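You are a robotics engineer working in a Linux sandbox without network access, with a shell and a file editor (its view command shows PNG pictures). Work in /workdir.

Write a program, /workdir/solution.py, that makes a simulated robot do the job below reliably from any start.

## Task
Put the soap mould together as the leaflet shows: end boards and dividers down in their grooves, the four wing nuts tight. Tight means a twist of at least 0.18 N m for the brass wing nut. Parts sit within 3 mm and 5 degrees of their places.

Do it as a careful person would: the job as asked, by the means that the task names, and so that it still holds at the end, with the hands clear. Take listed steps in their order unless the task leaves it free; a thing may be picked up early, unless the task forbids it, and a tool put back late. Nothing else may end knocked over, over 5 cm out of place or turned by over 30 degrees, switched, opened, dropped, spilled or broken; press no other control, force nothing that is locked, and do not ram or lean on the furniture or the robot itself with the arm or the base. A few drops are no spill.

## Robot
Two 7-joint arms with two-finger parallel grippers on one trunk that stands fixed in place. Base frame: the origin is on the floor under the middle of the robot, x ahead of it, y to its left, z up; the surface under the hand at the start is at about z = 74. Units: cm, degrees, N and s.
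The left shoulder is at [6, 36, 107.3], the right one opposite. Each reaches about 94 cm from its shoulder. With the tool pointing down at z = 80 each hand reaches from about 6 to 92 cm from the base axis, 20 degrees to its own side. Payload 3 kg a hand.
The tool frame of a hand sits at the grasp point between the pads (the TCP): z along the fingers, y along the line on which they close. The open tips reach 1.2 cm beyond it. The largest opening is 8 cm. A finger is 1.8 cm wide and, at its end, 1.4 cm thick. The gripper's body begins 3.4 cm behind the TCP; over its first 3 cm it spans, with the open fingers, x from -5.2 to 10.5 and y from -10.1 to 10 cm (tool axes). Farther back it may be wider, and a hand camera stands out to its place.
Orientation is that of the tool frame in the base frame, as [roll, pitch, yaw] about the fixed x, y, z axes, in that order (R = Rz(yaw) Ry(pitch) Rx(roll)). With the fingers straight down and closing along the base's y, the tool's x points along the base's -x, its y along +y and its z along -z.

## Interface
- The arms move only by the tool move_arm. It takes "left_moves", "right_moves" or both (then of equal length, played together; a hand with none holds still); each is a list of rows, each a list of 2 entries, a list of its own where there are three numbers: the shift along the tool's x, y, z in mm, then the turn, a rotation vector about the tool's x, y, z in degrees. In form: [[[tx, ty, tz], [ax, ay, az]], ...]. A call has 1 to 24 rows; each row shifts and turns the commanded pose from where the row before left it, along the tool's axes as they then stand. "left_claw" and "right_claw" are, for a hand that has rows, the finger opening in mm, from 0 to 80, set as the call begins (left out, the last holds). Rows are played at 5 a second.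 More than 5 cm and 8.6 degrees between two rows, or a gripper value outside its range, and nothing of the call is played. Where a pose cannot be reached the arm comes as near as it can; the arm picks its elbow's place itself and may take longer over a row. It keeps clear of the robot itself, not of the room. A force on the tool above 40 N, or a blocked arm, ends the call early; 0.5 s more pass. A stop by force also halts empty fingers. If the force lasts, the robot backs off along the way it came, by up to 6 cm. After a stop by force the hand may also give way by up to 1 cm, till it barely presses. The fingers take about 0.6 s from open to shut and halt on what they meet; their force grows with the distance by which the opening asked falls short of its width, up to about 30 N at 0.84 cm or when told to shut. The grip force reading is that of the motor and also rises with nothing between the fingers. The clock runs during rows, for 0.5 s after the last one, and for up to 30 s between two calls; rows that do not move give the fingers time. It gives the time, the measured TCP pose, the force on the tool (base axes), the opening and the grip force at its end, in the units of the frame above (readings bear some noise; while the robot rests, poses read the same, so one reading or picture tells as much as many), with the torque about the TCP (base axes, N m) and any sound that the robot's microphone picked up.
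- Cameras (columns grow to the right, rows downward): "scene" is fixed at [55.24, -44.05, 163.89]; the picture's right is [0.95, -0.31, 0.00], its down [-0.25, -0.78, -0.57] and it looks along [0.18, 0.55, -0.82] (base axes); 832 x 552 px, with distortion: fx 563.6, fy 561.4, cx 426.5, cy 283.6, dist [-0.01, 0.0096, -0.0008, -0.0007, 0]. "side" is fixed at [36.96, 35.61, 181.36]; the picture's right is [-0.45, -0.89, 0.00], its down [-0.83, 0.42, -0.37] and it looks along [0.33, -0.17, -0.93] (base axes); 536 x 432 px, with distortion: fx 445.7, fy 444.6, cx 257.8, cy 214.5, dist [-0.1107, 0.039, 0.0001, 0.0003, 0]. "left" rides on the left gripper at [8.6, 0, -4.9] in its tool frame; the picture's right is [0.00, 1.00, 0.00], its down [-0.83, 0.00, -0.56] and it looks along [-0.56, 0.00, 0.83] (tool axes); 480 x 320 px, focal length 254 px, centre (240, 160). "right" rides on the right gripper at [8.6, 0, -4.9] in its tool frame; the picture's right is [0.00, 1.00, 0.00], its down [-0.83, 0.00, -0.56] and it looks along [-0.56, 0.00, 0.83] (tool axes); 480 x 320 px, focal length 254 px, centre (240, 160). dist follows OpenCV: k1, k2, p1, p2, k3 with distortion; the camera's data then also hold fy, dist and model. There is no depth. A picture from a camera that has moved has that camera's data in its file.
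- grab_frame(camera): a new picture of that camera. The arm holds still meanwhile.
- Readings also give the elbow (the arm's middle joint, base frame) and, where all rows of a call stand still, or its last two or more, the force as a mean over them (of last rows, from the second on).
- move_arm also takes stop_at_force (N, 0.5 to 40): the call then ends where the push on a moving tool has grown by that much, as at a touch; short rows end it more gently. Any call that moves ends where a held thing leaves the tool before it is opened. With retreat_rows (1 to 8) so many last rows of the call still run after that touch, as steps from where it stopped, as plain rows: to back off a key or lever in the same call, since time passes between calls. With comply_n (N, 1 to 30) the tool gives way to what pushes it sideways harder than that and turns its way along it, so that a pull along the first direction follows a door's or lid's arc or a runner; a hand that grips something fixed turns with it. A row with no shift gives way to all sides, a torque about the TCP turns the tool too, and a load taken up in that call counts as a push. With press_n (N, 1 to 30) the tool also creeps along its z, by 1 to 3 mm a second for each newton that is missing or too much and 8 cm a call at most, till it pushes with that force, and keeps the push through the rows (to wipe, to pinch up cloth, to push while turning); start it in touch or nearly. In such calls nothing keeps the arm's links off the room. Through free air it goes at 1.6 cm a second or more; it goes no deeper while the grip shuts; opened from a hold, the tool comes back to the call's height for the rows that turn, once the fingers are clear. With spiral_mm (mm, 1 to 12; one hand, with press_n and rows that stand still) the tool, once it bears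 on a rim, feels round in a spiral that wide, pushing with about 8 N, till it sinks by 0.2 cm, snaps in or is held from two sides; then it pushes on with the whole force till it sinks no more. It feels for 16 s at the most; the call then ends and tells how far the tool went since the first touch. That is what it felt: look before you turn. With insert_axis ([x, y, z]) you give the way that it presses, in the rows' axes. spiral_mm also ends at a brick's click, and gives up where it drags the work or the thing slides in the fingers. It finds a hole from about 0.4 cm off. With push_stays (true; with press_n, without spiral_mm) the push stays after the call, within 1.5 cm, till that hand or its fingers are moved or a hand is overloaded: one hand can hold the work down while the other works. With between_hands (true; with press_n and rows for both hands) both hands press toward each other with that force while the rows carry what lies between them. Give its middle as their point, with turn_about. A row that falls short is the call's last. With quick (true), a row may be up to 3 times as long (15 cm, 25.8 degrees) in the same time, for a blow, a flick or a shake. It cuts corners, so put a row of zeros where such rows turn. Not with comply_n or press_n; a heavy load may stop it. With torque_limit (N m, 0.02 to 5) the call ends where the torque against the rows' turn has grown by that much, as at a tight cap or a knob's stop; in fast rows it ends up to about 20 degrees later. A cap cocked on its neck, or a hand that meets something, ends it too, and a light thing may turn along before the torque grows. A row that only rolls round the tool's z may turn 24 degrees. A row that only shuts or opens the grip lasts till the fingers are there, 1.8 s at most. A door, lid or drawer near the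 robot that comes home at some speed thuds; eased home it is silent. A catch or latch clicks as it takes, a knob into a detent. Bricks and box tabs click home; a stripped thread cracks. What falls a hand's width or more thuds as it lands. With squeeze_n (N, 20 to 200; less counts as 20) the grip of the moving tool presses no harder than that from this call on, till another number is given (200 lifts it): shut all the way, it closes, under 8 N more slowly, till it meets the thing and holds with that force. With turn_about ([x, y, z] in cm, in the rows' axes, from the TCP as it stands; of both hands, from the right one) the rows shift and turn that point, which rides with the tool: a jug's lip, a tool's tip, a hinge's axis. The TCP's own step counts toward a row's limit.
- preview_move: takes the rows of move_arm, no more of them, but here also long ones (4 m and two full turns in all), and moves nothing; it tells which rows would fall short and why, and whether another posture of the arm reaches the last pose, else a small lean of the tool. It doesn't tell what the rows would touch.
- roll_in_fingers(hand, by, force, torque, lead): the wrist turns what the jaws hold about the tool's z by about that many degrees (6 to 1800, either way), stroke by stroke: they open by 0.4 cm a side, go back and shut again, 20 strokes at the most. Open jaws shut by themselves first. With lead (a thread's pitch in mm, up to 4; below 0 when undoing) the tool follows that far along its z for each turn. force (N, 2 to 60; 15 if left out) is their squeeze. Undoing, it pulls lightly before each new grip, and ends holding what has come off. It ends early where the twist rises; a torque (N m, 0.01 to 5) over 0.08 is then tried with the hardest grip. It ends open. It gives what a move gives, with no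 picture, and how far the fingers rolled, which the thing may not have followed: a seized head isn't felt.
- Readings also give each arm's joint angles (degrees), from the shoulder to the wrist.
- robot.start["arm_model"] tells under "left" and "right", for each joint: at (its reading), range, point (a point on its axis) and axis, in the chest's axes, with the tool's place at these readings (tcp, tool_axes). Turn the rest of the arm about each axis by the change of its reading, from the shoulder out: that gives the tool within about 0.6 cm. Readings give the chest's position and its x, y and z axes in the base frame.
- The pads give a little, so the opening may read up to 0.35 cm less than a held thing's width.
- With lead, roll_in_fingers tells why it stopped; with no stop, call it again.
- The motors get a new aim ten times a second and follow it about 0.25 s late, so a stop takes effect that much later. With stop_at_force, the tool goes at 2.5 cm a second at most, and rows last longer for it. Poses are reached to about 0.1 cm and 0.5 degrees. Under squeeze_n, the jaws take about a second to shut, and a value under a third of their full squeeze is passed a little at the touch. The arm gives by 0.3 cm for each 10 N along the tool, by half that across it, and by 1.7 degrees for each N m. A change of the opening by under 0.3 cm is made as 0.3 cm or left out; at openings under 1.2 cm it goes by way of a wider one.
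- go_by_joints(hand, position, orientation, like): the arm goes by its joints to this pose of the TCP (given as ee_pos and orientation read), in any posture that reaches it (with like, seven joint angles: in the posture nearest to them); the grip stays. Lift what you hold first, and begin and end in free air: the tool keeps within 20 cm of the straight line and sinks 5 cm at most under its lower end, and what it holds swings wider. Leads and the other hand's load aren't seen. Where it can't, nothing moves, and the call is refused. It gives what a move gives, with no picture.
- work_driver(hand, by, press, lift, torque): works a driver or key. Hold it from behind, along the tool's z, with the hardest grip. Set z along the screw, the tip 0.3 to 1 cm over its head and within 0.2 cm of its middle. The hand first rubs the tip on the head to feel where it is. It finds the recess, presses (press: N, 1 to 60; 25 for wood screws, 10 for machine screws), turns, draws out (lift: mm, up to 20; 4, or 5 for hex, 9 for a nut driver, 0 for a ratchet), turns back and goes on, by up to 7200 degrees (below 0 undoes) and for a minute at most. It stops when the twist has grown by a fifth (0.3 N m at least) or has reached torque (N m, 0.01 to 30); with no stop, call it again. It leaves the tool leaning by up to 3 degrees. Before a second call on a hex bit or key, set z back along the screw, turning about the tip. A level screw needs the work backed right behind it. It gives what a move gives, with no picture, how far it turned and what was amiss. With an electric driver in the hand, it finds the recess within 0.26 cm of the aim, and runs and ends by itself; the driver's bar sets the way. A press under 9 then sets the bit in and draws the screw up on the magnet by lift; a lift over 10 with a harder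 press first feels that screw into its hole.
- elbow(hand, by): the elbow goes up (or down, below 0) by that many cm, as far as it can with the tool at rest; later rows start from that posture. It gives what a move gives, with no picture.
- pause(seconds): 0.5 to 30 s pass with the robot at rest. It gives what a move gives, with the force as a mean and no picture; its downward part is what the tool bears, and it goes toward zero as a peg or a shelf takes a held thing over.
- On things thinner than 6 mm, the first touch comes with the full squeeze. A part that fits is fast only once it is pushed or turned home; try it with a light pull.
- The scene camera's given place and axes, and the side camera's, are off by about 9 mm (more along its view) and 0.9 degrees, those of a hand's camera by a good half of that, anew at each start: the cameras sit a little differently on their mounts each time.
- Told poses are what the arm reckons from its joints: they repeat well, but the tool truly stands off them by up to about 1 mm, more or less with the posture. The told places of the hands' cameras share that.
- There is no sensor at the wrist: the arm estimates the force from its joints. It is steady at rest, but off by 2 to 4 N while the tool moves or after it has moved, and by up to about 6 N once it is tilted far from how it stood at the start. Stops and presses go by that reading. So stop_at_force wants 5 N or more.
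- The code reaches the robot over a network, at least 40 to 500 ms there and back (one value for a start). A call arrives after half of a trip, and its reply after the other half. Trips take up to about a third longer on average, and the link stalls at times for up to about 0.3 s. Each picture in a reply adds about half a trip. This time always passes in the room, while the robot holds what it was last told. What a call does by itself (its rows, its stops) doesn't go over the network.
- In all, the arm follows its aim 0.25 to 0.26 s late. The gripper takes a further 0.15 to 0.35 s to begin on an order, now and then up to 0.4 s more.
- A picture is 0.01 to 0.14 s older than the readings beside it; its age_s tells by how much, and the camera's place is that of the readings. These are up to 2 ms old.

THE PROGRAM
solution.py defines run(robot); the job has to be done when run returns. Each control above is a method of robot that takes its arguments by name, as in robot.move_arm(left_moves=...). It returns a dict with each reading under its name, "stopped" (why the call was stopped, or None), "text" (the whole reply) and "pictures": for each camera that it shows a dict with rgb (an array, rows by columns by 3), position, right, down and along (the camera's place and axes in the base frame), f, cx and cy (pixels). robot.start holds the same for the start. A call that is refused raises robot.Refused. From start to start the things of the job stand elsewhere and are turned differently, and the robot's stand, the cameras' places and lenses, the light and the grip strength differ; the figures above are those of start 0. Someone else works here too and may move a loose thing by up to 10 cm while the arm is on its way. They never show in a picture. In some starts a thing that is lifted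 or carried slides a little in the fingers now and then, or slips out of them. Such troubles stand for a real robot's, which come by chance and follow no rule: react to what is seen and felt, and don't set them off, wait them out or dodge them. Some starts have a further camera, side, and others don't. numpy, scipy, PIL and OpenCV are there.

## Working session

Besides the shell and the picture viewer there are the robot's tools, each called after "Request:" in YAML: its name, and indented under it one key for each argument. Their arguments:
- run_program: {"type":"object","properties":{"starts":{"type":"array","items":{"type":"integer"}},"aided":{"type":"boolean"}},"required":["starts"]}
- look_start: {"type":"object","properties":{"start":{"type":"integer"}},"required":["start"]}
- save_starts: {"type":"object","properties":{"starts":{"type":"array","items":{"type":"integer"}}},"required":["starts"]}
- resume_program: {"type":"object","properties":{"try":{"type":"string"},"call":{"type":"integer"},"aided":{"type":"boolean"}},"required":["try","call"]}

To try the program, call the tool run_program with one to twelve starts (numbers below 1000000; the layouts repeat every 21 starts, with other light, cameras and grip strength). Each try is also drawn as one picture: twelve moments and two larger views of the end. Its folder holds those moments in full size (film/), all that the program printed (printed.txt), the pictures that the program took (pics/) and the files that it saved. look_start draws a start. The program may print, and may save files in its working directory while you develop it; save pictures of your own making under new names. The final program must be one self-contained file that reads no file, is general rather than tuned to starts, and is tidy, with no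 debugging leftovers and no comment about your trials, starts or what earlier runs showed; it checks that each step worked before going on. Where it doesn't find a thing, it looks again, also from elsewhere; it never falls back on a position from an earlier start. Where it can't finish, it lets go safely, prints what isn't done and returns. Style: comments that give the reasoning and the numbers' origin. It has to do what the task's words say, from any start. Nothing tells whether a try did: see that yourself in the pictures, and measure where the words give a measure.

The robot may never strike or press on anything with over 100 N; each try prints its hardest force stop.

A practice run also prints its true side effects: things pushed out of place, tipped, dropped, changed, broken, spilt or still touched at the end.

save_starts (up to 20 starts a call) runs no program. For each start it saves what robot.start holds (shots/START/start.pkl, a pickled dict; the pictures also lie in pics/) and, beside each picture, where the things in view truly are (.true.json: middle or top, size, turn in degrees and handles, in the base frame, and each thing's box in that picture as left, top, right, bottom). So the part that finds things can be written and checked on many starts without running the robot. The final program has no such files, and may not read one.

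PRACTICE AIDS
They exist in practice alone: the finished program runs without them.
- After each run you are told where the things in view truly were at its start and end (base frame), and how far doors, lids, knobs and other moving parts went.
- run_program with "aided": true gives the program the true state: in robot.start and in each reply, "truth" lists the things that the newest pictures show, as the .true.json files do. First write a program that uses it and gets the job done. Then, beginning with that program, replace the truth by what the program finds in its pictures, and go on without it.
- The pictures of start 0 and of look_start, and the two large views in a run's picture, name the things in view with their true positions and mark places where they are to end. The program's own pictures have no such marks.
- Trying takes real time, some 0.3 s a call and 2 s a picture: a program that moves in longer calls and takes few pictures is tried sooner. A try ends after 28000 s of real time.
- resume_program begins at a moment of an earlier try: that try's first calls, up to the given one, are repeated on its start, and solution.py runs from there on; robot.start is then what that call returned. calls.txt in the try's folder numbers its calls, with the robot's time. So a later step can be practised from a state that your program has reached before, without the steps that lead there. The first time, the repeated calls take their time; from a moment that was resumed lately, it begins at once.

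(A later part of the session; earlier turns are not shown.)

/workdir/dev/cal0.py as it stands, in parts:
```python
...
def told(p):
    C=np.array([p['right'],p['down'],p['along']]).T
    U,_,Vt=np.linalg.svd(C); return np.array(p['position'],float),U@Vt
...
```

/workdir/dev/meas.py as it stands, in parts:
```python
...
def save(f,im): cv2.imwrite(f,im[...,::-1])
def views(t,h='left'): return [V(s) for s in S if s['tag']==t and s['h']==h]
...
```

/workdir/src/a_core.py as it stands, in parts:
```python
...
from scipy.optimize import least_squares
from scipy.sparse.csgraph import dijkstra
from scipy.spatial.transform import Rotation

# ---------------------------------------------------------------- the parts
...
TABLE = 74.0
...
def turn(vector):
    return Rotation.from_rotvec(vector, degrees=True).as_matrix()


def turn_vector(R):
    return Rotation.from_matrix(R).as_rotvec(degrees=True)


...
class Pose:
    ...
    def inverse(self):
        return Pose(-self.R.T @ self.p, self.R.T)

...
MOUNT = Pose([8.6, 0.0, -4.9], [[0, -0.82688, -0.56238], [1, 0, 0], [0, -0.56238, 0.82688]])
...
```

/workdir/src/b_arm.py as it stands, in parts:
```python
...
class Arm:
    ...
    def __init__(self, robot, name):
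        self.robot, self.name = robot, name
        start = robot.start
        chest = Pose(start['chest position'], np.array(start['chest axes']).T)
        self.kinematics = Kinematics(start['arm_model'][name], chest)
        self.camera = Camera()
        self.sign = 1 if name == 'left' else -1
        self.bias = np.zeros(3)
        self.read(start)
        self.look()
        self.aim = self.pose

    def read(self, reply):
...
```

View /tmp/s.png

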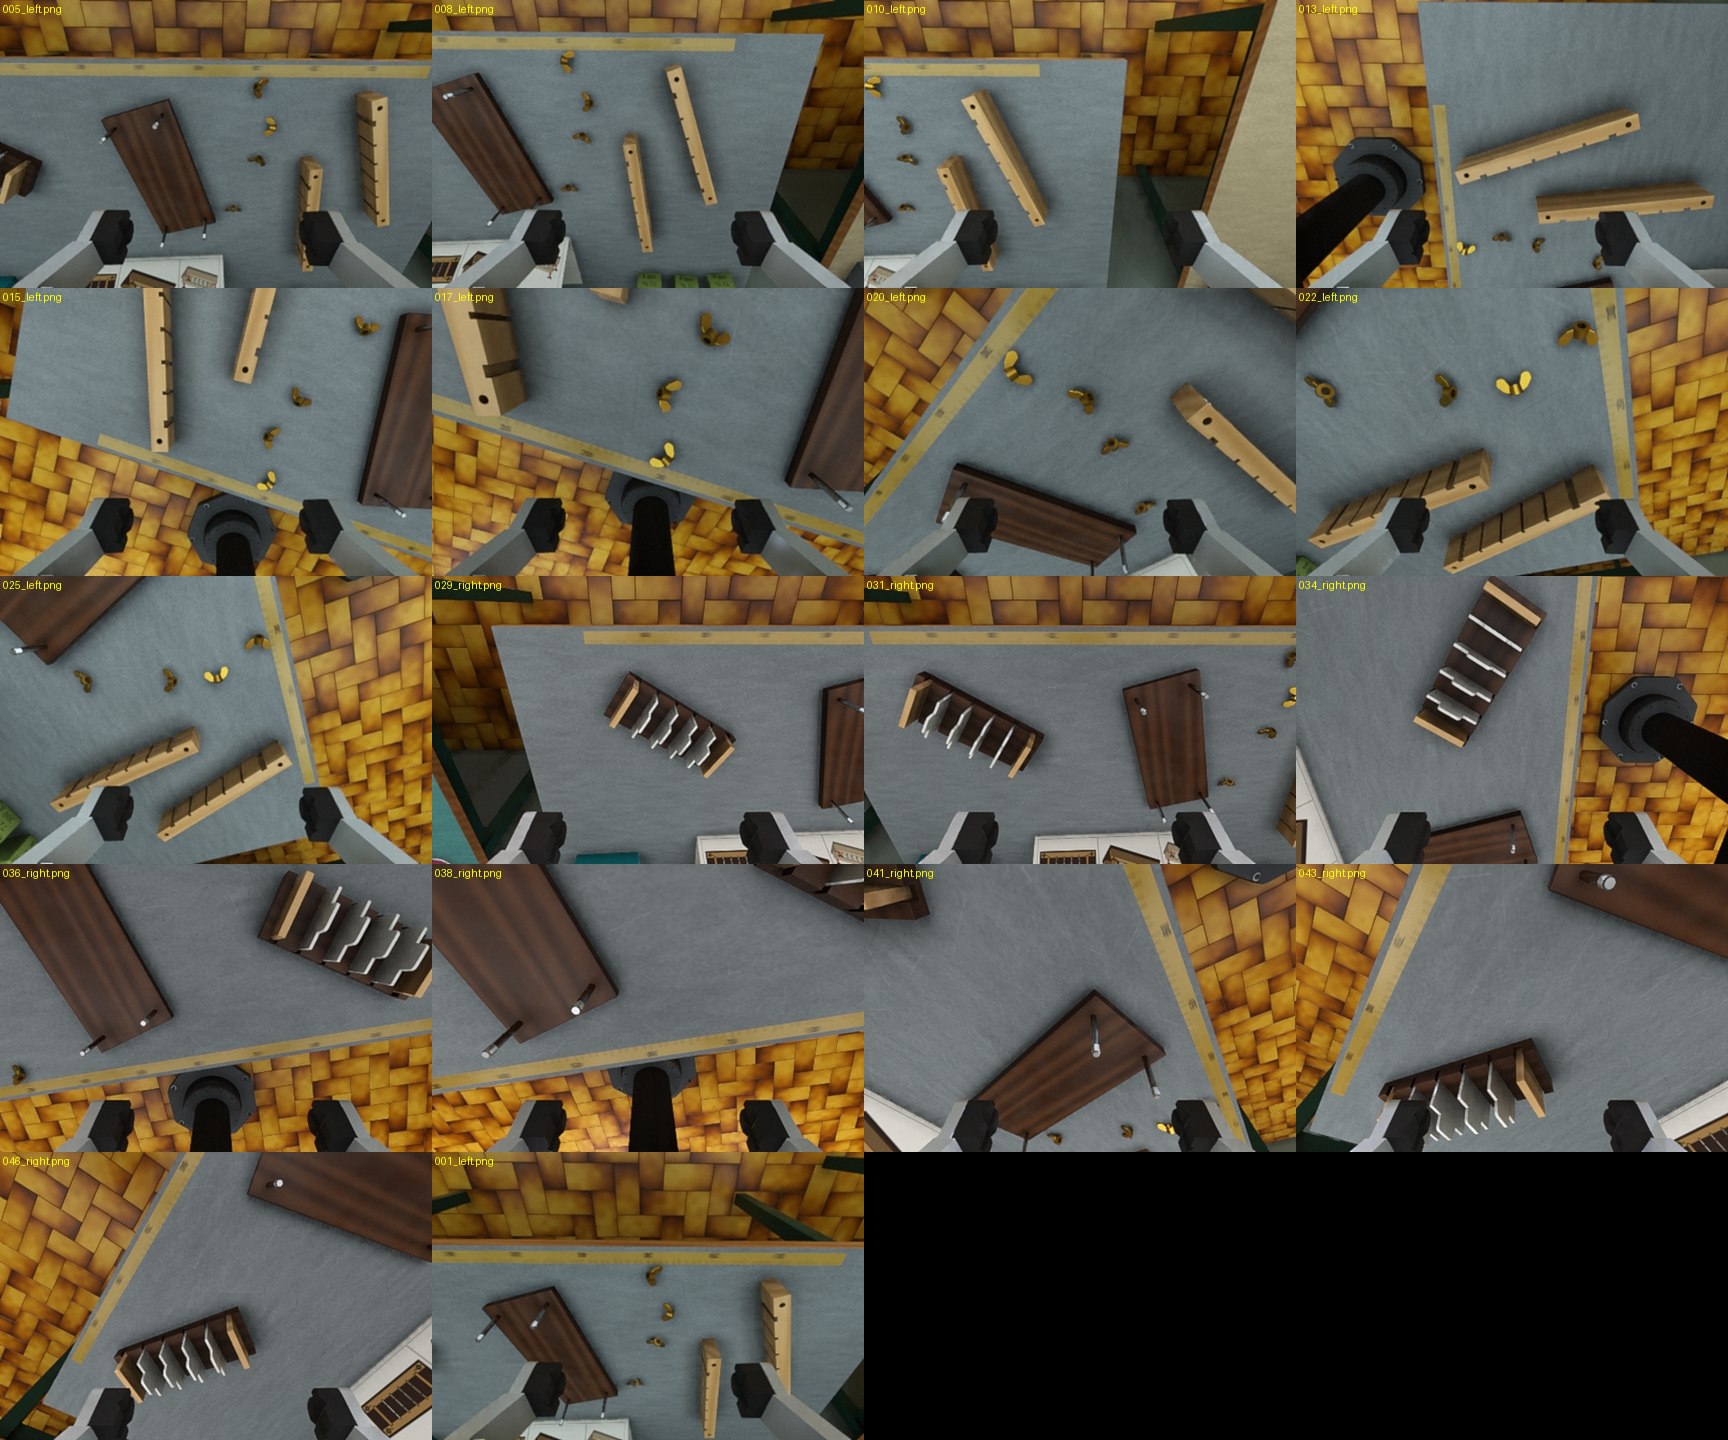

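```bash
cd /workdir && cat > dev/data.py <<'EOF'
import pickle,glob,json,re,numpy as np
def survey(s):
    f=glob.glob(f'/workdir/runs/01[12]_start{s}/survey.pkl')[0]
    return pickle.load(open(f,'rb'))
STARTS=list(range(21))+[121,222,323]
def truth(s):
    s%=21; th={}
    for f in glob.glob(f'/workdir/shots/{s}/pics/*.true.json'):
        for t in json.load(open(f))['things']:
            th[(t['name'],tuple(t['centre']))]=t
    out={}
    for (n,c),t in sorted(th.items()): out.setdefault(n,[]).append((*c,t['yaw']))
    b=np.array(out['end board']+out['mould divider'])
    out['slotted block']=[(b[:,0].mean(),b[:,1].mean(),75.2,b[0,3])]
    return out
EOF
python3 - <<'EOF'
import sys; sys.path.insert(0,'dev')
from data import *
from PIL import Image,ImageDraw
ims=[]
for s in STARTS:
    d=survey(s); im=Image.fromarray(d['left'][1][0]['rgb']).resize((360,240),Image.LANCZOS); ImageDraw.Draw(im).text((2,2),str(s),fill=(255,255,255)); ims.append(im)
S=Image.new('RGB',(360*5,240*5))
for i,im in enumerate(ims): S.paste(im,((i%5)*360,(i//5)*240))
S.save('/tmp/s.png')
EOF
```

```text
(no output)
```

View /tmp/s.png

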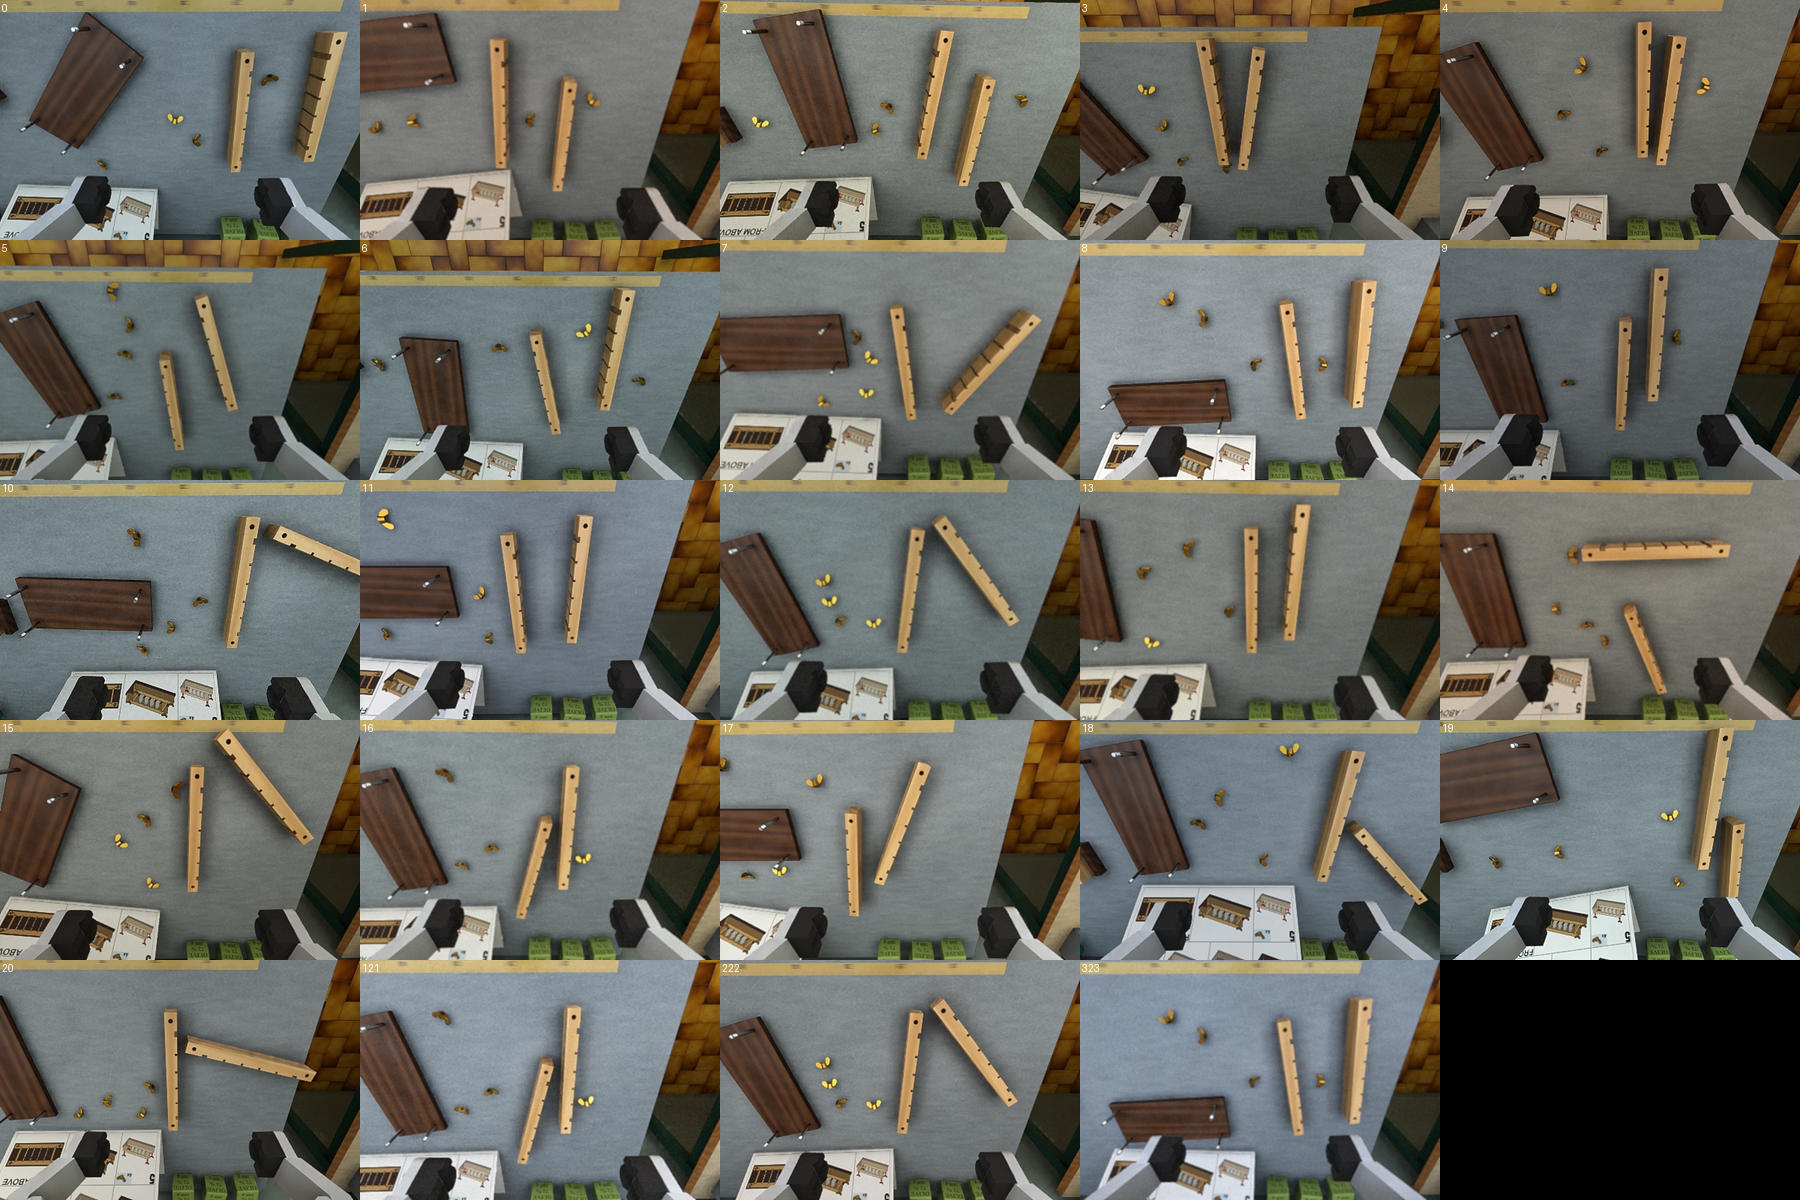

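```bash
cd /workdir && cat > src/c_view.py <<'EOF'


# ---------------------------------------------------------------- pictures
class Camera:
    """What differs from start to start in a hand camera: its seat and its colour cast."""

    def __init__(self):
        self.offset = Pose()
        self.white = np.ones(3, np.float32)

    def calibrate(self, views):
        """Finds the seat at which the table's grain lines up between the views.

        Returns the number of matches that agree to a pixel and a half.
        """
        sift = cv2.SIFT_create(contrastThreshold=0.006, enable_precise_upscale=True)
        found = []
        for view in views:
            grey = cv2.cvtColor(view.rgb, cv2.COLOR_RGB2GRAY)
            points, words = sift.detectAndCompute(grey, view.clear.astype(np.uint8))
            rays = view.rays(np.array([point.pt for point in points]).reshape(-1, 2))
            found.append((rays, words, view.on_plane(rays, TABLE)))
        pairs = []
        for i, j in itertools.combinations(range(len(views)), 2):
            (rays_i, words_i, at_i), (rays_j, words_j, at_j) = found[i], found[j]
            # The seat is off by about 5 mm and half a degree, so true matches lie within 3 cm.
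            near = cdist(at_i, at_j) < 3.0
            if not near.any():
                continue
            for match in cv2.BFMatcher().knnMatch(words_i, words_j, k=2, mask=near.astype(np.uint8)):
                if len(match) == 2 and match[0].distance < min(0.7 * match[1].distance, 250):
                    pairs.append([i, j, *rays_i[match[0].queryIdx], *rays_j[match[0].trainIdx]])
        if len(pairs) < 50:
            return 0
        pairs = np.array(pairs)
        index = pairs[:, :2].astype(int)
        rays = pairs[:, 2:].reshape(-1, 2, 3)
        P, R = np.array([v.told.p for v in views])[index], np.array([v.told.R for v in views])[index]

        def misfit(x):
            origin = P + R @ x[:3]
            ray = np.einsum('nkij,nkj->nki', R, rays @ turn(x[3:]).T)
            depth = (TABLE - origin[..., 2]) / np.minimum(ray[..., 2], -0.1)
            hit = origin + depth[..., None] * ray
            return (hit[:, 0, :2] - hit[:, 1, :2]) * views[0].f / depth.mean(1, keepdims=True)

        x = np.zeros(6)
        for scale in np.repeat([8.0, 3.0, 1.0, 0.5], 3):
            weight = 1 / (1 + (misfit(x) ** 2).sum(1, keepdims=True) / scale ** 2)
            x = least_squares(lambda x: (weight * misfit(x)).ravel(), x, max_nfev=3).x
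        self.offset = Pose(x[:3], turn(x[3:]))
        # Most of what the views show is the grey table.
        colour = np.median(np.concatenate([v.rgb[v.over_table()] for v in views]), 0)
        self.white = (colour / colour.mean()).astype(np.float32)
        return int((np.linalg.norm(misfit(x), axis=1) < 1.5).sum())


class View:
    def __init__(self, picture, camera, opening):
        self.rgb, self.camera, self.opening = picture['rgb'], camera, opening
        u, _, vt = np.linalg.svd(np.array([picture['right'], picture['down'], picture['along']]).T)
        self.told = Pose(picture['position'], u @ vt)
        self.tool = self.told @ MOUNT.inverse()
        self.f = picture['f']
        # OpenCV counts from the middle of the first pixel.
        self.centre = np.array([picture['cx'], picture['cy']]) - 0.5
        self.size = np.array(self.rgb.shape[1::-1])

    @property
    def pose(self):
        return self.told @ self.camera.offset

    def rays(self, pixels):
        return np.concatenate([(pixels - self.centre) / self.f, np.ones(pixels.shape[:-1] + (1,))], -1)

    def on_plane(self, rays, z):
        pose = self.pose
        rays = rays @ pose.R.T
        return pose.p + rays * ((z - pose.p[2]) / np.minimum(rays[..., 2:], -1e-3))

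    def project(self, points):
        local = self.pose.inverse()(points)
        return self.centre + self.f * local[..., :2] / np.maximum(local[..., 2:], 0.5)

    def over_table(self):
        """The pixels that point at the middle of the table, in front of the leaflet."""
        pixels = np.stack(np.meshgrid(*map(np.arange, self.size)), -1)
        x, y, _ = np.moveaxis(self.on_plane(self.rays(pixels), TABLE), -1, 0)
        return self.clear & (x > 62) & (x < 93) & (y > -48) & (y < 62)

    @property
    def clear(self):
        m = np.ones(self.rgb.shape[:2], bool)
        m[215:, :185] = m[215:, 300:] = False
        return m
EOF
sed -i 's/^from scipy.spatial.transform import Rotation/from scipy.spatial.distance import cdist\nfrom scipy.spatial.transform import Rotation/' src/a_core.py
cat > dev/lib.py <<'EOF'
import glob,sys,time,pickle
sys.path.insert(0,'/workdir/dev')
_src=''.join(open(f).read() for f in sorted(glob.glob('/workdir/src/*.py')))
open('/tmp/lib_src.py','w').write(_src)
exec(compile(_src,'/tmp/lib_src.py','exec'))
from data import *
np.set_printoptions(precision=3,suppress=True,linewidth=160)
EOF
cat > dev/t_cal.py <<'EOF'
from lib import *
out={}
for s in STARTS:
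    d=survey(s)
    for h in('left','right'):
        t=time.time()
        c=Camera(); vs=[View(p,c,o) for p,o in d[h]]
        n=c.calibrate(vs); t=time.time()-t
        out[s,h]=(c.offset.p,c.offset.R,c.white)
        # split-half check
        c1=Camera(); c1.calibrate([View(p,c1,o) for i,(p,o) in enumerate(d[h]) if i in(0,2,4,5,7)])
        a=(MOUNT@c.offset); b=(MOUNT@c1.offset)
        tcp=lambda m:m(a.inverse()([0,0,3.]))
        print(s,h,n,'t',MOUNT.R@c.offset.p,'r',turn_vector(c.offset.R),'w',c.white,'half dTCP',tcp(b)-tcp(a),round(t,1))
pickle.dump(out,open('dev/cals.pkl','wb'))
EOF
python3 dev/t_cal.py
```

```text
0 left 996 t [ 0.186 -0.035 -0.441] r [-0.373 -0.69  -0.385] w [0.902 1.028 1.07 ] half dTCP [ 0.011 -0.007 -0.001] 0.9
0 right 1504 t [-0.189  0.186 -0.102] r [-0.584  0.117  0.815] w [0.901 1.02  1.079] half dTCP [0.012 0.026 0.003] 0.8
1 left 247 t [-0.257  0.167  0.49 ] r [-0.075 -0.142  0.056] w [1.03  1.021 0.95 ] half dTCP [ 0.002  0.021 -0.011] 1.0
1 right 1093 t [ 0.172 -0.259 -0.092] r [-0.513  0.324 -0.096] w [0.913 1.014 1.073] half dTCP [-0.029  0.023 -0.023] 0.8
2 left 87 t [ 0.391 -0.734 -0.621] r [ 0.603  0.786 -0.332] w [1.015 1.041 0.945] half dTCP [ 0.029 -0.014 -0.185] 0.8
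2 right 848 t [0.06  0.173 0.519] r [ 0.133  0.362 -0.17 ] w [0.954 1.034 1.012] half dTCP [-0.018  0.001  0.024] 0.8
3 left 143 t [ 0.324  0.323 -0.654] r [-0.041 -0.078  0.077] w [0.997 1.036 0.967] half dTCP [0.04  0.052 0.131] 0.9
3 right 202 t [ 0.188 -0.21   0.028] r [-0.248 -0.458 -0.325] w [0.971 1.019 1.01 ] half dTCP [-0.029  0.084 -0.022] 0.8
4 left 1691 t [-0.013  0.172  0.14 ] r [-0.186  0.352  0.391] w [1.025 1.025 0.95 ] half dTCP [-0.017 -0.008 -0.004] 0.8
4 right 608 t [-0.247  0.049  0.528] r [0.218 0.093 0.385] w [1.039 1.003 0.958] half dTCP [-0.032  0.     0.032] 0.6
5 left 618 t [ 0.351 -0.065 -0.872] r [ 0.289  0.102 -0.368] w [0.922 1.034 1.043] half dTCP [-0.014 -0.01   0.007] 1.0
5 right 908 t [ 0.872 -0.265  0.132] r [ 0.138  0.123 -0.116] w [0.956 1.013 1.032] half dTCP [-0.016  0.006 -0.02 ] 0.8
6 left 259 t [ 1.1    0.168 -0.804] r [ 0.377 -0.127 -0.319] w [0.924 1.038 1.038] half dTCP [ 0.063 -0.01   0.035] 0.8
6 right 132 t [-0.512 -0.446  0.527] r [-0.681  0.227 -0.329] w [0.937 1.027 1.036] half dTCP [-0.034 -0.036  0.059] 0.6
7 left 340 t [ 0.26  -0.212 -0.498] r [-0.661  0.008 -0.142] w [1.003 1.039 0.958] half dTCP [-0.011 -0.034 -0.059] 1.1
7 right 1081 t [-0.675 -0.308  0.67 ] r [-0.468 -0.243 -0.246] w [0.968 1.029 1.003] half dTCP [-0.012  0.008  0.027] 0.8
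8 left 616 t [ 0.192 -0.113 -0.016] r [0.292 0.148 0.092] w [0.968 1.012 1.02 ] half dTCP [0.017 0.006 0.026] 1.1
8 right 4182 t [-0.119 -0.48   0.637] r [0.017 0.154 0.445] w [0.949 1.01  1.041] half dTCP [ 0.014 -0.007 -0.021] 1.7
9 left 359 t [-0.615 -0.015 -0.078] r [ 0.179  0.122 -0.135] w [0.956 1.017 1.027] half dTCP [-0.006  0.012  0.048] 0.9
9 right 415 t [ 0.644 -0.015 -0.337] r [-0.384 -0.347  0.304] w [0.995 1.035 0.97 ] half dTCP [-0.012 -0.003  0.026] 1.0
10 left 117 t [-0.121 -0.246  0.607] r [ 0.775 -0.637 -0.049] w [0.931 1.027 1.042] half dTCP [-0.141  0.097 -0.146] 0.8
10 right 195 t [ 0.147 -0.407 -0.19 ] r [-0.539  0.185  0.82 ] w [0.932 1.026 1.042] half dTCP [ 0.001  0.058 -0.012] 0.7
11 left 1021 t [ 0.372  0.167 -0.344] r [-0.559  0.259  0.237] w [0.939 1.012 1.049] half dTCP [0.01  0.021 0.016] 0.9
11 right 1271 t [ 0.191  0.013 -0.932] r [-0.254 -0.469 -0.125] w [0.933 1.006 1.061] half dTCP [-0.004  0.003  0.037] 0.9
12 left 199 t [-0.301 -0.147  0.074] r [ 0.418 -0.224 -0.246] w [0.948 1.034 1.017] half dTCP [-0.005 -0.033 -0.035] 1.0
12 right 1256 t [0.267 0.284 0.26 ] r [0.483 0.267 0.219] w [0.976 1.021 1.003] half dTCP [ 0.029 -0.006 -0.029] 0.8
13 left 152 t [0.171 0.096 0.438] r [ 0.268  0.251 -0.565] w [0.997 1.034 0.97 ] half dTCP [ 0.003 -0.015 -0.019] 1.0
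13 right 138 t [-0.137 -0.356  0.738] r [ 0.163  0.001 -0.56 ] w [0.993 1.023 0.983] half dTCP [-0.225  0.017  0.067] 0.8
14 left 245 t [ 0.269 -0.274 -0.613] r [-0.103  0.11  -0.771] w [1.055 1.022 0.922] half dTCP [ 0.06  -0.    -0.003] 1.1
14 right 1865 t [ 0.293 -0.911 -0.194] r [-0.037 -0.442  0.233] w [1.158 0.98  0.861] half dTCP [-0.002 -0.02   0.004] 0.8
15 left 811 t [-0.198  0.211  0.473] r [0.087 0.082 0.191] w [1.006 1.032 0.962] half dTCP [ 0.008  0.003 -0.014] 0.9
15 right 460 t [ 0.364 -0.242 -0.203] r [ 0.282 -0.088 -0.492] w [0.968 1.021 1.012] half dTCP [-0.01   0.009 -0.007] 0.9
16 left 177 t [ 0.002 -0.005 -0.303] r [ 0.002  0.65  -0.282] w [0.963 1.026 1.011] half dTCP [ 0.106  0.058 -0.029] 0.9
16 right 135 t [-0.666 -0.207  1.025] r [-0.228 -0.046 -0.248] w [1.012 1.012 0.976] half dTCP [-0.014 -0.028 -0.108] 0.7
17 left 1331 t [ 0.109 -0.003  0.145] r [-0.157 -0.539  0.22 ] w [0.989 1.03  0.981] half dTCP [ 0.01  -0.018 -0.006] 1.1
17 right 435 t [ 0.577  0.314 -0.829] r [-0.122  0.11   0.092] w [0.98  1.014 1.006] half dTCP [ 0.009 -0.023 -0.027] 0.9
18 left 1791 t [ 0.151 -0.212 -0.208] r [-0.019 -0.28   0.087] w [0.909 1.011 1.08 ] half dTCP [-0.003  0.007 -0.002] 1.0
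18 right 337 t [-0.352 -0.164  0.151] r [ 0.145  0.183 -0.166] w [0.961 1.005 1.034] half dTCP [ 0.013  0.001 -0.011] 0.7
19 left 1483 t [-0.092 -0.241 -0.325] r [-0.008 -0.446  0.028] w [0.917 1.029 1.054] half dTCP [-0.028 -0.011 -0.007] 0.9
19 right 860 t [-0.302  0.372  0.34 ] r [ 0.067 -0.345  0.317] w [0.95  1.021 1.029] half dTCP [-0.021  0.001  0.001] 0.8
20 left 1641 t [ 0.226  0.056 -0.767] r [-0.738 -0.122  0.035] w [0.973 1.029 0.997] half dTCP [ 0.024 -0.034 -0.025] 0.9
20 right 399 t [ 0.96   0.421 -0.788] r [-0.135 -0.051  0.174] w [0.926 1.029 1.046] half dTCP [-0.033  0.021 -0.003] 0.8
121 left 149 t [-0.2    0.074  0.817] r [0.336 0.175 0.514] w [0.935 1.012 1.053] half dTCP [ 0.019 -0.058  0.015] 1.0
121 right 166 t [ 0.486 -0.105 -1.471] r [-0.041 -0.184  0.183] w [0.931 0.998 1.072] half dTCP [ 0.007  0.097 -0.183] 0.5
222 left 656 t [ 0.56  -0.059  0.159] r [-0.266 -0.092  0.282] w [0.985 1.02  0.994] half dTCP [ 0.015 -0.014 -0.006] 0.9
222 right 98 t [ 0.203 -0.047 -0.887] r [-0.148 -0.105 -0.095] w [0.953 1.019 1.028] half dTCP [-0.147  0.009 -0.019] 0.7
323 left 231 t [ 0.244  0.357 -0.648] r [ 0.079 -0.212  0.331] w [0.908 1.    1.092] half dTCP [-0.048  0.008 -0.02 ] 1.0
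323 right 1721 t [-0.153  0.063 -0.003] r [-0.287 -0.318  0.427] w [0.9   1.006 1.094] half dTCP [-0.048  0.001  0.021] 0.8
```

```bash
cd /workdir && cp dev/cals.pkl dev/cals_sift.pkl && python3 - <<'EOF'
s=open('src/c_view.py').read()
a=s.index('    def calibrate(self'); b=s.index('class View:')
new='''    def calibrate(self, views):
        """Finds the seat at which the table's grain lines up between the views.

        Returns the number of patches that then agree to a pixel.
        """
        # Most of what the views show is the grey table.
        colour = np.median(np.concatenate([v.rgb[v.over_table()] for v in views]), 0)
        self.white = (colour / colour.mean()).astype(np.float32)
        origins, axes = np.array([v.told.p for v in views]), np.array([v.told.R for v in views])
        x = np.zeros(6)
        # The seat is off by up to 1.5 cm, so two views differ by up to 3 cm at first.
        for reach, scales in ((3.0, (8.0, 3.0, 1.0)), (0.5, (1.0, 0.5)), (0.4, (0.5,))):
            index, rays = self.matches(views, reach)
            if len(index) < 30:
                return 0

            def misfit(x):
                origin = origins[index] + axes[index] @ x[:3]
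                ray = np.einsum('nkij,nkj->nki', axes[index], rays @ turn(x[3:]).T)
                depth = (TABLE - origin[..., 2]) / ray[..., 2]
                hit = origin + depth[..., None] * ray
                return (hit[:, 0, :2] - hit[:, 1, :2]) * views[0].f / depth.mean(1, keepdims=True)

            for scale in np.repeat(scales, 3):
                weight = 1 / (1 + (misfit(x) ** 2).sum(1, keepdims=True) / scale ** 2)
                x = least_squares(lambda x: (weight * misfit(x)).ravel(), x, max_nfev=3).x
            self.offset = Pose(x[:3], turn(x[3:]))
        return int((np.linalg.norm(misfit(x), axis=1) < 1.0).sum())

    @staticmethod
    def matches(views, reach, cell=0.125, patch=40):
        """Pairs of views and the two rays on which they see one patch of bare table."""
        grid = Grid(cell)
        grains = []
        for view in views:
            bare = cv2.erode(view.bare_table().astype(np.float32), np.ones((7, 7)))
            grey = np.log(view.colours.mean(2) + 8) * bare
            fine, coarse = (cv2.GaussianBlur(grey, (0, 0), s) / (cv2.GaussianBlur(bare, (0, 0), s) + 1e-4)
                            for s in (0.8, 5.0))
            grain = np.dstack([np.clip(fine - coarse, -0.05, 0.05) * bare, bare])
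            grains.append(view.sample(grain, grid.points(TABLE)))
        pad = int(reach / cell)
        index, rays = [], []
        for row in range(pad, grid.shape[0] - patch - pad, patch):
            for column in range(pad, grid.shape[1] - patch - pad, patch):
                inner = np.s_[row:row + patch, column:column + patch]
                outer = np.s_[row - pad:row + patch + pad, column - pad:column + patch + pad]
                middle = grid.point(np.array([row, column]) + (patch - 1) / 2, TABLE)
                seeing = [k for k, grain in enumerate(grains) if grain[inner][..., 1].mean() > 0.7]
                for i, j in itertools.combinations(seeing, 2):
                    score = cv2.matchTemplate(grains[j][outer][..., 0], grains[i][inner][..., 0],
                                              cv2.TM_CCOEFF_NORMED)
                    peak = np.array(np.unravel_index(score.argmax(), score.shape))
                    if score.max() < 0.2 or peak.min() == 0 or peak.max() == 2 * pad:
                        continue
                    r, c = peak
                    shift = peak - pad + [vertex(*score[r - 1:r + 2, c]), vertex(*score[r, c - 1:c + 2])]
                    places = middle, middle + np.append(cell * shift, 0)
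                    index.append((i, j))
                    rays.append([views[k].rays(views[k].project(p)) for k, p in zip((i, j), places)])
        return np.array(index), np.array(rays)


def vertex(before, at, after):
    """Where the parabola through three samples peaks, from the middle one."""
    return 0.5 * (after - before) / np.maximum(2 * at - before - after, 1e-9)


class Grid:
    """Cells over the table; rows run along x and columns along y."""

    LOW, HIGH = np.array([46.0, -62.0]), np.array([112.0, 88.0])

    def __init__(self, cell):
        self.cell = cell
        self.shape = tuple(((self.HIGH - self.LOW) / cell).astype(int))
        self.xy = self.LOW + cell * np.moveaxis(np.indices(self.shape, np.float32), 0, -1)

    def point(self, index, z):
        return np.append(self.LOW + self.cell * np.asarray(index), z)

    def points(self, z):
        return np.dstack([self.xy, np.full(self.shape, z)])


'''
s=s[:a]+new+s[b:]
s=s.replace('''    def over_table(self):''','''    def sample(self, image, points):
        """The image's values at a 2D array of places; zero outside the picture."""
        return cv2.remap(image, self.project(points).astype(np.float32), None, cv2.INTER_LINEAR)

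    @property
    def colours(self):
        return self.rgb / self.camera.white

    def bare_table(self):
        red, _, blue = np.moveaxis(cv2.GaussianBlur(self.colours, (0, 0), 1.5), -1, 0)
        return self.clear & (np.abs(red - blue) < 0.12 * (red + blue) / 2) & (red > 40)

    def over_table(self):''')
open('src/c_view.py','w').write(s)
EOF
sed -i 's/^from scipy.spatial.distance import cdist$//' src/a_core.py
python3 - <<'EOF'
s=open('/workdir/src/a_core.py').read().replace('dijkstra\n\nfrom scipy.spatial.transform','dijkstra\nfrom scipy.spatial.transform'); open('/workdir/src/a_core.py','w').write(s)
EOF
cat > dev/t_cal.py <<'EOF'
from lib import *
out={}; S=pickle.load(open('dev/cals_sift.pkl','rb')); H=[];D=[]
for s in STARTS:
    d=survey(s)
    for h in('left','right'):
        t=time.time()
        c=Camera(); vs=[View(p,c,o) for p,o in d[h]]
        n=c.calibrate(vs); t=time.time()-t
        out[s,h]=(c.offset.p,c.offset.R,c.white)
        c1=Camera(); c1.calibrate([View(p,c1,o) for i,(p,o) in enumerate(d[h]) if i in(0,2,4,5,7)])
        a=(MOUNT@c.offset); b=(MOUNT@c1.offset); e=MOUNT@Pose(*S[s,h][:2])
        tcp=lambda m:m(a.inverse()([0,0,3.]))
        H.append(tcp(b)-tcp(a)); D.append(tcp(e)-tcp(a))
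        if s<8:print(s,h,n,'half dTCP',H[-1],'sift',D[-1],round(t,1))
print(np.std(H,0),np.abs(H).max(0),np.mean(D,0),np.std(D,0),np.abs(D).max(0))
pickle.dump(out,open('dev/cals.pkl','wb'))
EOF
python3 dev/t_cal.py
```

```text
0 left 712 half dTCP [-0.01  -0.008  0.014] sift [-0.011  0.003  0.007] 1.6
0 right 566 half dTCP [-0.026  0.029 -0.008] sift [ 0.013 -0.     0.029] 1.3
1 left 605 half dTCP [-0.     0.009  0.002] sift [0.029 0.01  0.013] 1.4
1 right 658 half dTCP [-0.015  0.026 -0.035] sift [ 0.006 -0.006 -0.006] 1.4
2 left 464 half dTCP [-0.007 -0.009 -0.012] sift [-0.296 -0.151  0.218] 1.4
2 right 752 half dTCP [-0.02  -0.001  0.017] sift [ 0.014 -0.005  0.003] 1.7
3 left 615 half dTCP [-0.009 -0.009  0.004] sift [0.022 0.018 0.015] 1.8
3 right 318 half dTCP [-0.01  -0.016  0.019] sift [-0.062  0.015  0.058] 1.4
4 left 731 half dTCP [-0.027 -0.004  0.002] sift [-0.     0.003  0.003] 1.9
4 right 525 half dTCP [-0.011 -0.006  0.006] sift [ 0.014 -0.    -0.012] 1.6
5 left 645 half dTCP [-0.014 -0.015  0.003] sift [-0.004 -0.006 -0.006] 1.9
5 right 499 half dTCP [-0.011 -0.004 -0.016] sift [ 0.008  0.013 -0.017] 1.7
6 left 650 half dTCP [ 0.008  0.012 -0.007] sift [-0.021 -0.006 -0.019] 1.8
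6 right 532 half dTCP [-0.002 -0.008 -0.006] sift [ 0.025 -0.04   0.013] 1.6
7 left 544 half dTCP [ 0.016 -0.017  0.006] sift [-0.004 -0.011  0.01 ] 1.8
7 right 523 half dTCP [-0.003  0.01   0.038] sift [-0.011 -0.006  0.015] 1.6
[0.018 0.015 0.017] [0.051 0.04  0.039] [-0.015  0.001  0.012] [0.049 0.029 0.04 ] [0.296 0.151 0.218]
```

```bash
cd /workdir && cat > dev/t_fing.py <<'EOF'
from lib import *
from PIL import Image
S=pickle.load(open('runs/005_start0/shots_e2.pkl','rb'))
print(S[0].keys(),[(s['h'],s['tag']) for s in S if s['tag']=='claw'])
cals=pickle.load(open('dev/cals.pkl','rb'))
def cam(s,h):
    c=Camera(); p,R,w=cals[s,h]; c.offset=Pose(p,R); c.white=w; return c
def hulls(o):
    out=[]
    for sg in(1,-1):
        tip=[[x,sg*(o/2+y),z] for x in(-.95,.95) for y,z in((0,1.25),(1.4,1.25),(0,-.9),(2.1,-.9))]
        link=[[x,sg*(o/2+y),z] for x in(-1.1,1.1) for y,z in((0.3,-.5),(2.1,-.5))]+[[x,sg*(o/2+y),z] for x in(-1.5,1.5) for y,z in((1.5,-3.6),(3.8,-3.6))]
        out+=[tip,link]
    return out
ims=[]
for s in S:
    if s['tag']!='claw' or s['h']!='left': continue
    print({k:v for k,v in s.items() if k!='pic'})
EOF
python3 dev/t_fing.py 2>&1 | cut -c1-600; grep -n claw dev/e2.py
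```

```text
dict_keys(['tag', 'h', 'pic', 'last']) [('left', 'claw'), ('right', 'claw'), ('left', 'claw'), ('right', 'claw'), ('left', 'claw'), ('right', 'claw'), ('left', 'claw'), ('right', 'claw'), ('left', 'claw'), ('right', 'claw')]
{'tag': 'claw', 'h': 'left', 'last': {'stopped': None, 'text': "clock: 188.4\nleft_ee_pos: [49.97, 39.97, 100.06]\nleft_orientation: [-179.9, -0.1, -179.8]\nleft_contact_force: [-1.3, -1.6, -0.1]\nleft_mean force: [-1.34, -1.57, -0.06]\nleft_wrist_torque: [0.25, 0.06, 0.02]\nleft_opening: 7.99\nleft_finger_force: 0.0\nleft_joint angles: [3.1, -12.8, -8.3, 144.0, -2.3, 48.8, -3.3]\nleft_elbow: [6.99, 37.1, 139.92]\nright_ee_pos: [69.87, -12.7, 86.73]\nright_orientation: [-179.8, 0.1, 116.9]\nright_contact_force: [-0.1, 0.8, 0.2]\nright_mean force: [-0.25, 0.72, 0.4]\nright_wrist_torque: [-0.19,
{'tag': 'claw', 'h': 'left', 'last': {'stopped': None, 'text': "clock: 190.6\nleft_ee_pos: [49.97, 39.98, 100.06]\nleft_orientation: [-179.9, -0.1, -179.8]\nleft_contact_force: [-1.4, -1.5, -0.1]\nleft_mean force: [-1.38, -1.55, -0.07]\nleft_wrist_torque: [0.23, 0.04, 0.02]\nleft_opening: 5.99\nleft_finger_force: 0.0\nleft_joint angles: [3.1, -12.8, -8.3, 144.0, -2.3, 48.8, -3.3]\nleft_elbow: [6.99, 37.1, 139.92]\nright_ee_pos: [69.87, -12.7, 86.73]\nright_orientation: [-179.8, 0.1, 116.9]\nright_contact_force: [0.0, 0.5, 0.2]\nright_mean force: [-0.25, 0.72, 0.42]\nright_wrist_torque: [-0.17,
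{'tag': 'claw', 'h': 'left', 'last': {'stopped': None, 'text': "clock: 192.7\nleft_ee_pos: [49.97, 39.98, 100.06]\nleft_orientation: [-179.9, -0.1, -179.8]\nleft_contact_force: [-1.4, -1.5, -0.1]\nleft_mean force: [-1.42, -1.52, -0.07]\nleft_wrist_torque: [0.24, 0.06, 0.01]\nleft_opening: 4.0\nleft_finger_force: 0.1\nleft_joint angles: [3.1, -12.8, -8.3, 144.0, -2.3, 48.8, -3.3]\nleft_elbow: [6.99, 37.1, 139.92]\nright_ee_pos: [69.87, -12.7, 86.73]\nright_orientation: [-179.8, 0.1, 116.9]\nright_contact_force: [-0.3, 0.5, 0.7]\nright_mean force: [-0.25, 0.71, 0.42]\nright_wrist_torque: [-0.18,
{'tag': 'claw', 'h': 'left', 'last': {'stopped': None, 'text': "clock: 194.9\nleft_ee_pos: [49.97, 39.98, 100.06]\nleft_orientation: [-179.9, -0.1, -179.8]\nleft_contact_force: [-1.4, -1.5, -0.1]\nleft_mean force: [-1.43, -1.52, -0.1]\nleft_wrist_torque: [0.24, 0.04, 0.0]\nleft_opening: 2.0\nleft_finger_force: 0.1\nleft_joint angles: [3.1, -12.8, -8.3, 144.0, -2.3, 48.8, -3.3]\nleft_elbow: [6.99, 37.1, 139.92]\nright_ee_pos: [69.87, -12.7, 86.74]\nright_orientation: [-179.8, 0.1, 116.9]\nright_contact_force: [-0.6, 0.6, 0.5]\nright_mean force: [-0.25, 0.69, 0.42]\nright_wrist_torque: [-0.18, -
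{'tag': 'claw', 'h': 'left', 'last': {'stopped': None, 'text': "clock: 197.1\nleft_ee_pos: [49.97, 39.98, 100.06]\nleft_orientation: [-179.9, -0.1, -179.8]\nleft_contact_force: [-1.5, -1.6, -0.2]\nleft_mean force: [-1.44, -1.55, -0.11]\nleft_wrist_torque: [0.22, 0.03, 0.0]\nleft_opening: 0.0\nleft_finger_force: 23.2\nleft_joint angles: [3.1, -12.8, -8.3, 144.0, -2.3, 48.8, -3.3]\nleft_elbow: [6.99, 37.1, 139.92]\nright_ee_pos: [69.87, -12.7, 86.73]\nright_orientation: [-179.8, 0.1, 116.9]\nright_contact_force: [-0.4, 0.8, 0.5]\nright_mean force: [-0.27, 0.69, 0.43]\nright_wrist_torque: [-0.21,
53:        r.call('move_arm',right_moves=[[[0,0,0],[0,0,0]]]*5,left_moves=[[[0,0,0],[0,0,0]]]*5,left_claw=c,right_claw=c)
54:        snap('left','claw');snap('right','claw')
```

```bash
cd /workdir && cat > dev/t_fing.py <<'EOF'
from lib import *
from PIL import Image
S=pickle.load(open('runs/005_start0/shots_e2.pkl','rb'))
cals=pickle.load(open('dev/cals.pkl','rb'))
def cam(s,h):
    c=Camera(); p,R,w=cals[s,h]; c.offset=Pose(p,R); c.white=w; return c
def hulls(o):
    out=[]
    for sg in(1,-1):
        tip=[[x,sg*(o/2+y),z] for x in(-.95,.95) for y,z in((0,1.25),(1.4,1.25),(0,-.9),(2.1,-.9))]
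        link=[[x,sg*(o/2+y),z] for x in(-1.1,1.1) for y,z in((0.3,-.5),(2.1,-.5))]+[[x,sg*(o/2+y),z] for x in(-1.5,1.5) for y,z in((1.5,-3.6),(3.8,-3.6))]
        out+=[tip,link]
    return out
ims=[]
for s in S:
    if s['tag']!='claw' or s['h']!='left': continue
    v=View(s['pic'],cam(0,'left'),s['last']['left_opening'])
    im=cv2.resize(v.rgb,None,fx=2,fy=2,interpolation=cv2.INTER_CUBIC)
    for h in hulls(v.opening)[:2]:
        px=(v.project(v.tool(h))+.5)*2
        cv2.polylines(im,[cv2.convexHull(px.astype(np.int32))],True,(0,255,0),1)
    ims.append(im[360:])
Image.fromarray(np.vstack(ims)).save('/tmp/s.png')
EOF
python3 dev/t_fing.py
```

```text
(no output)
```

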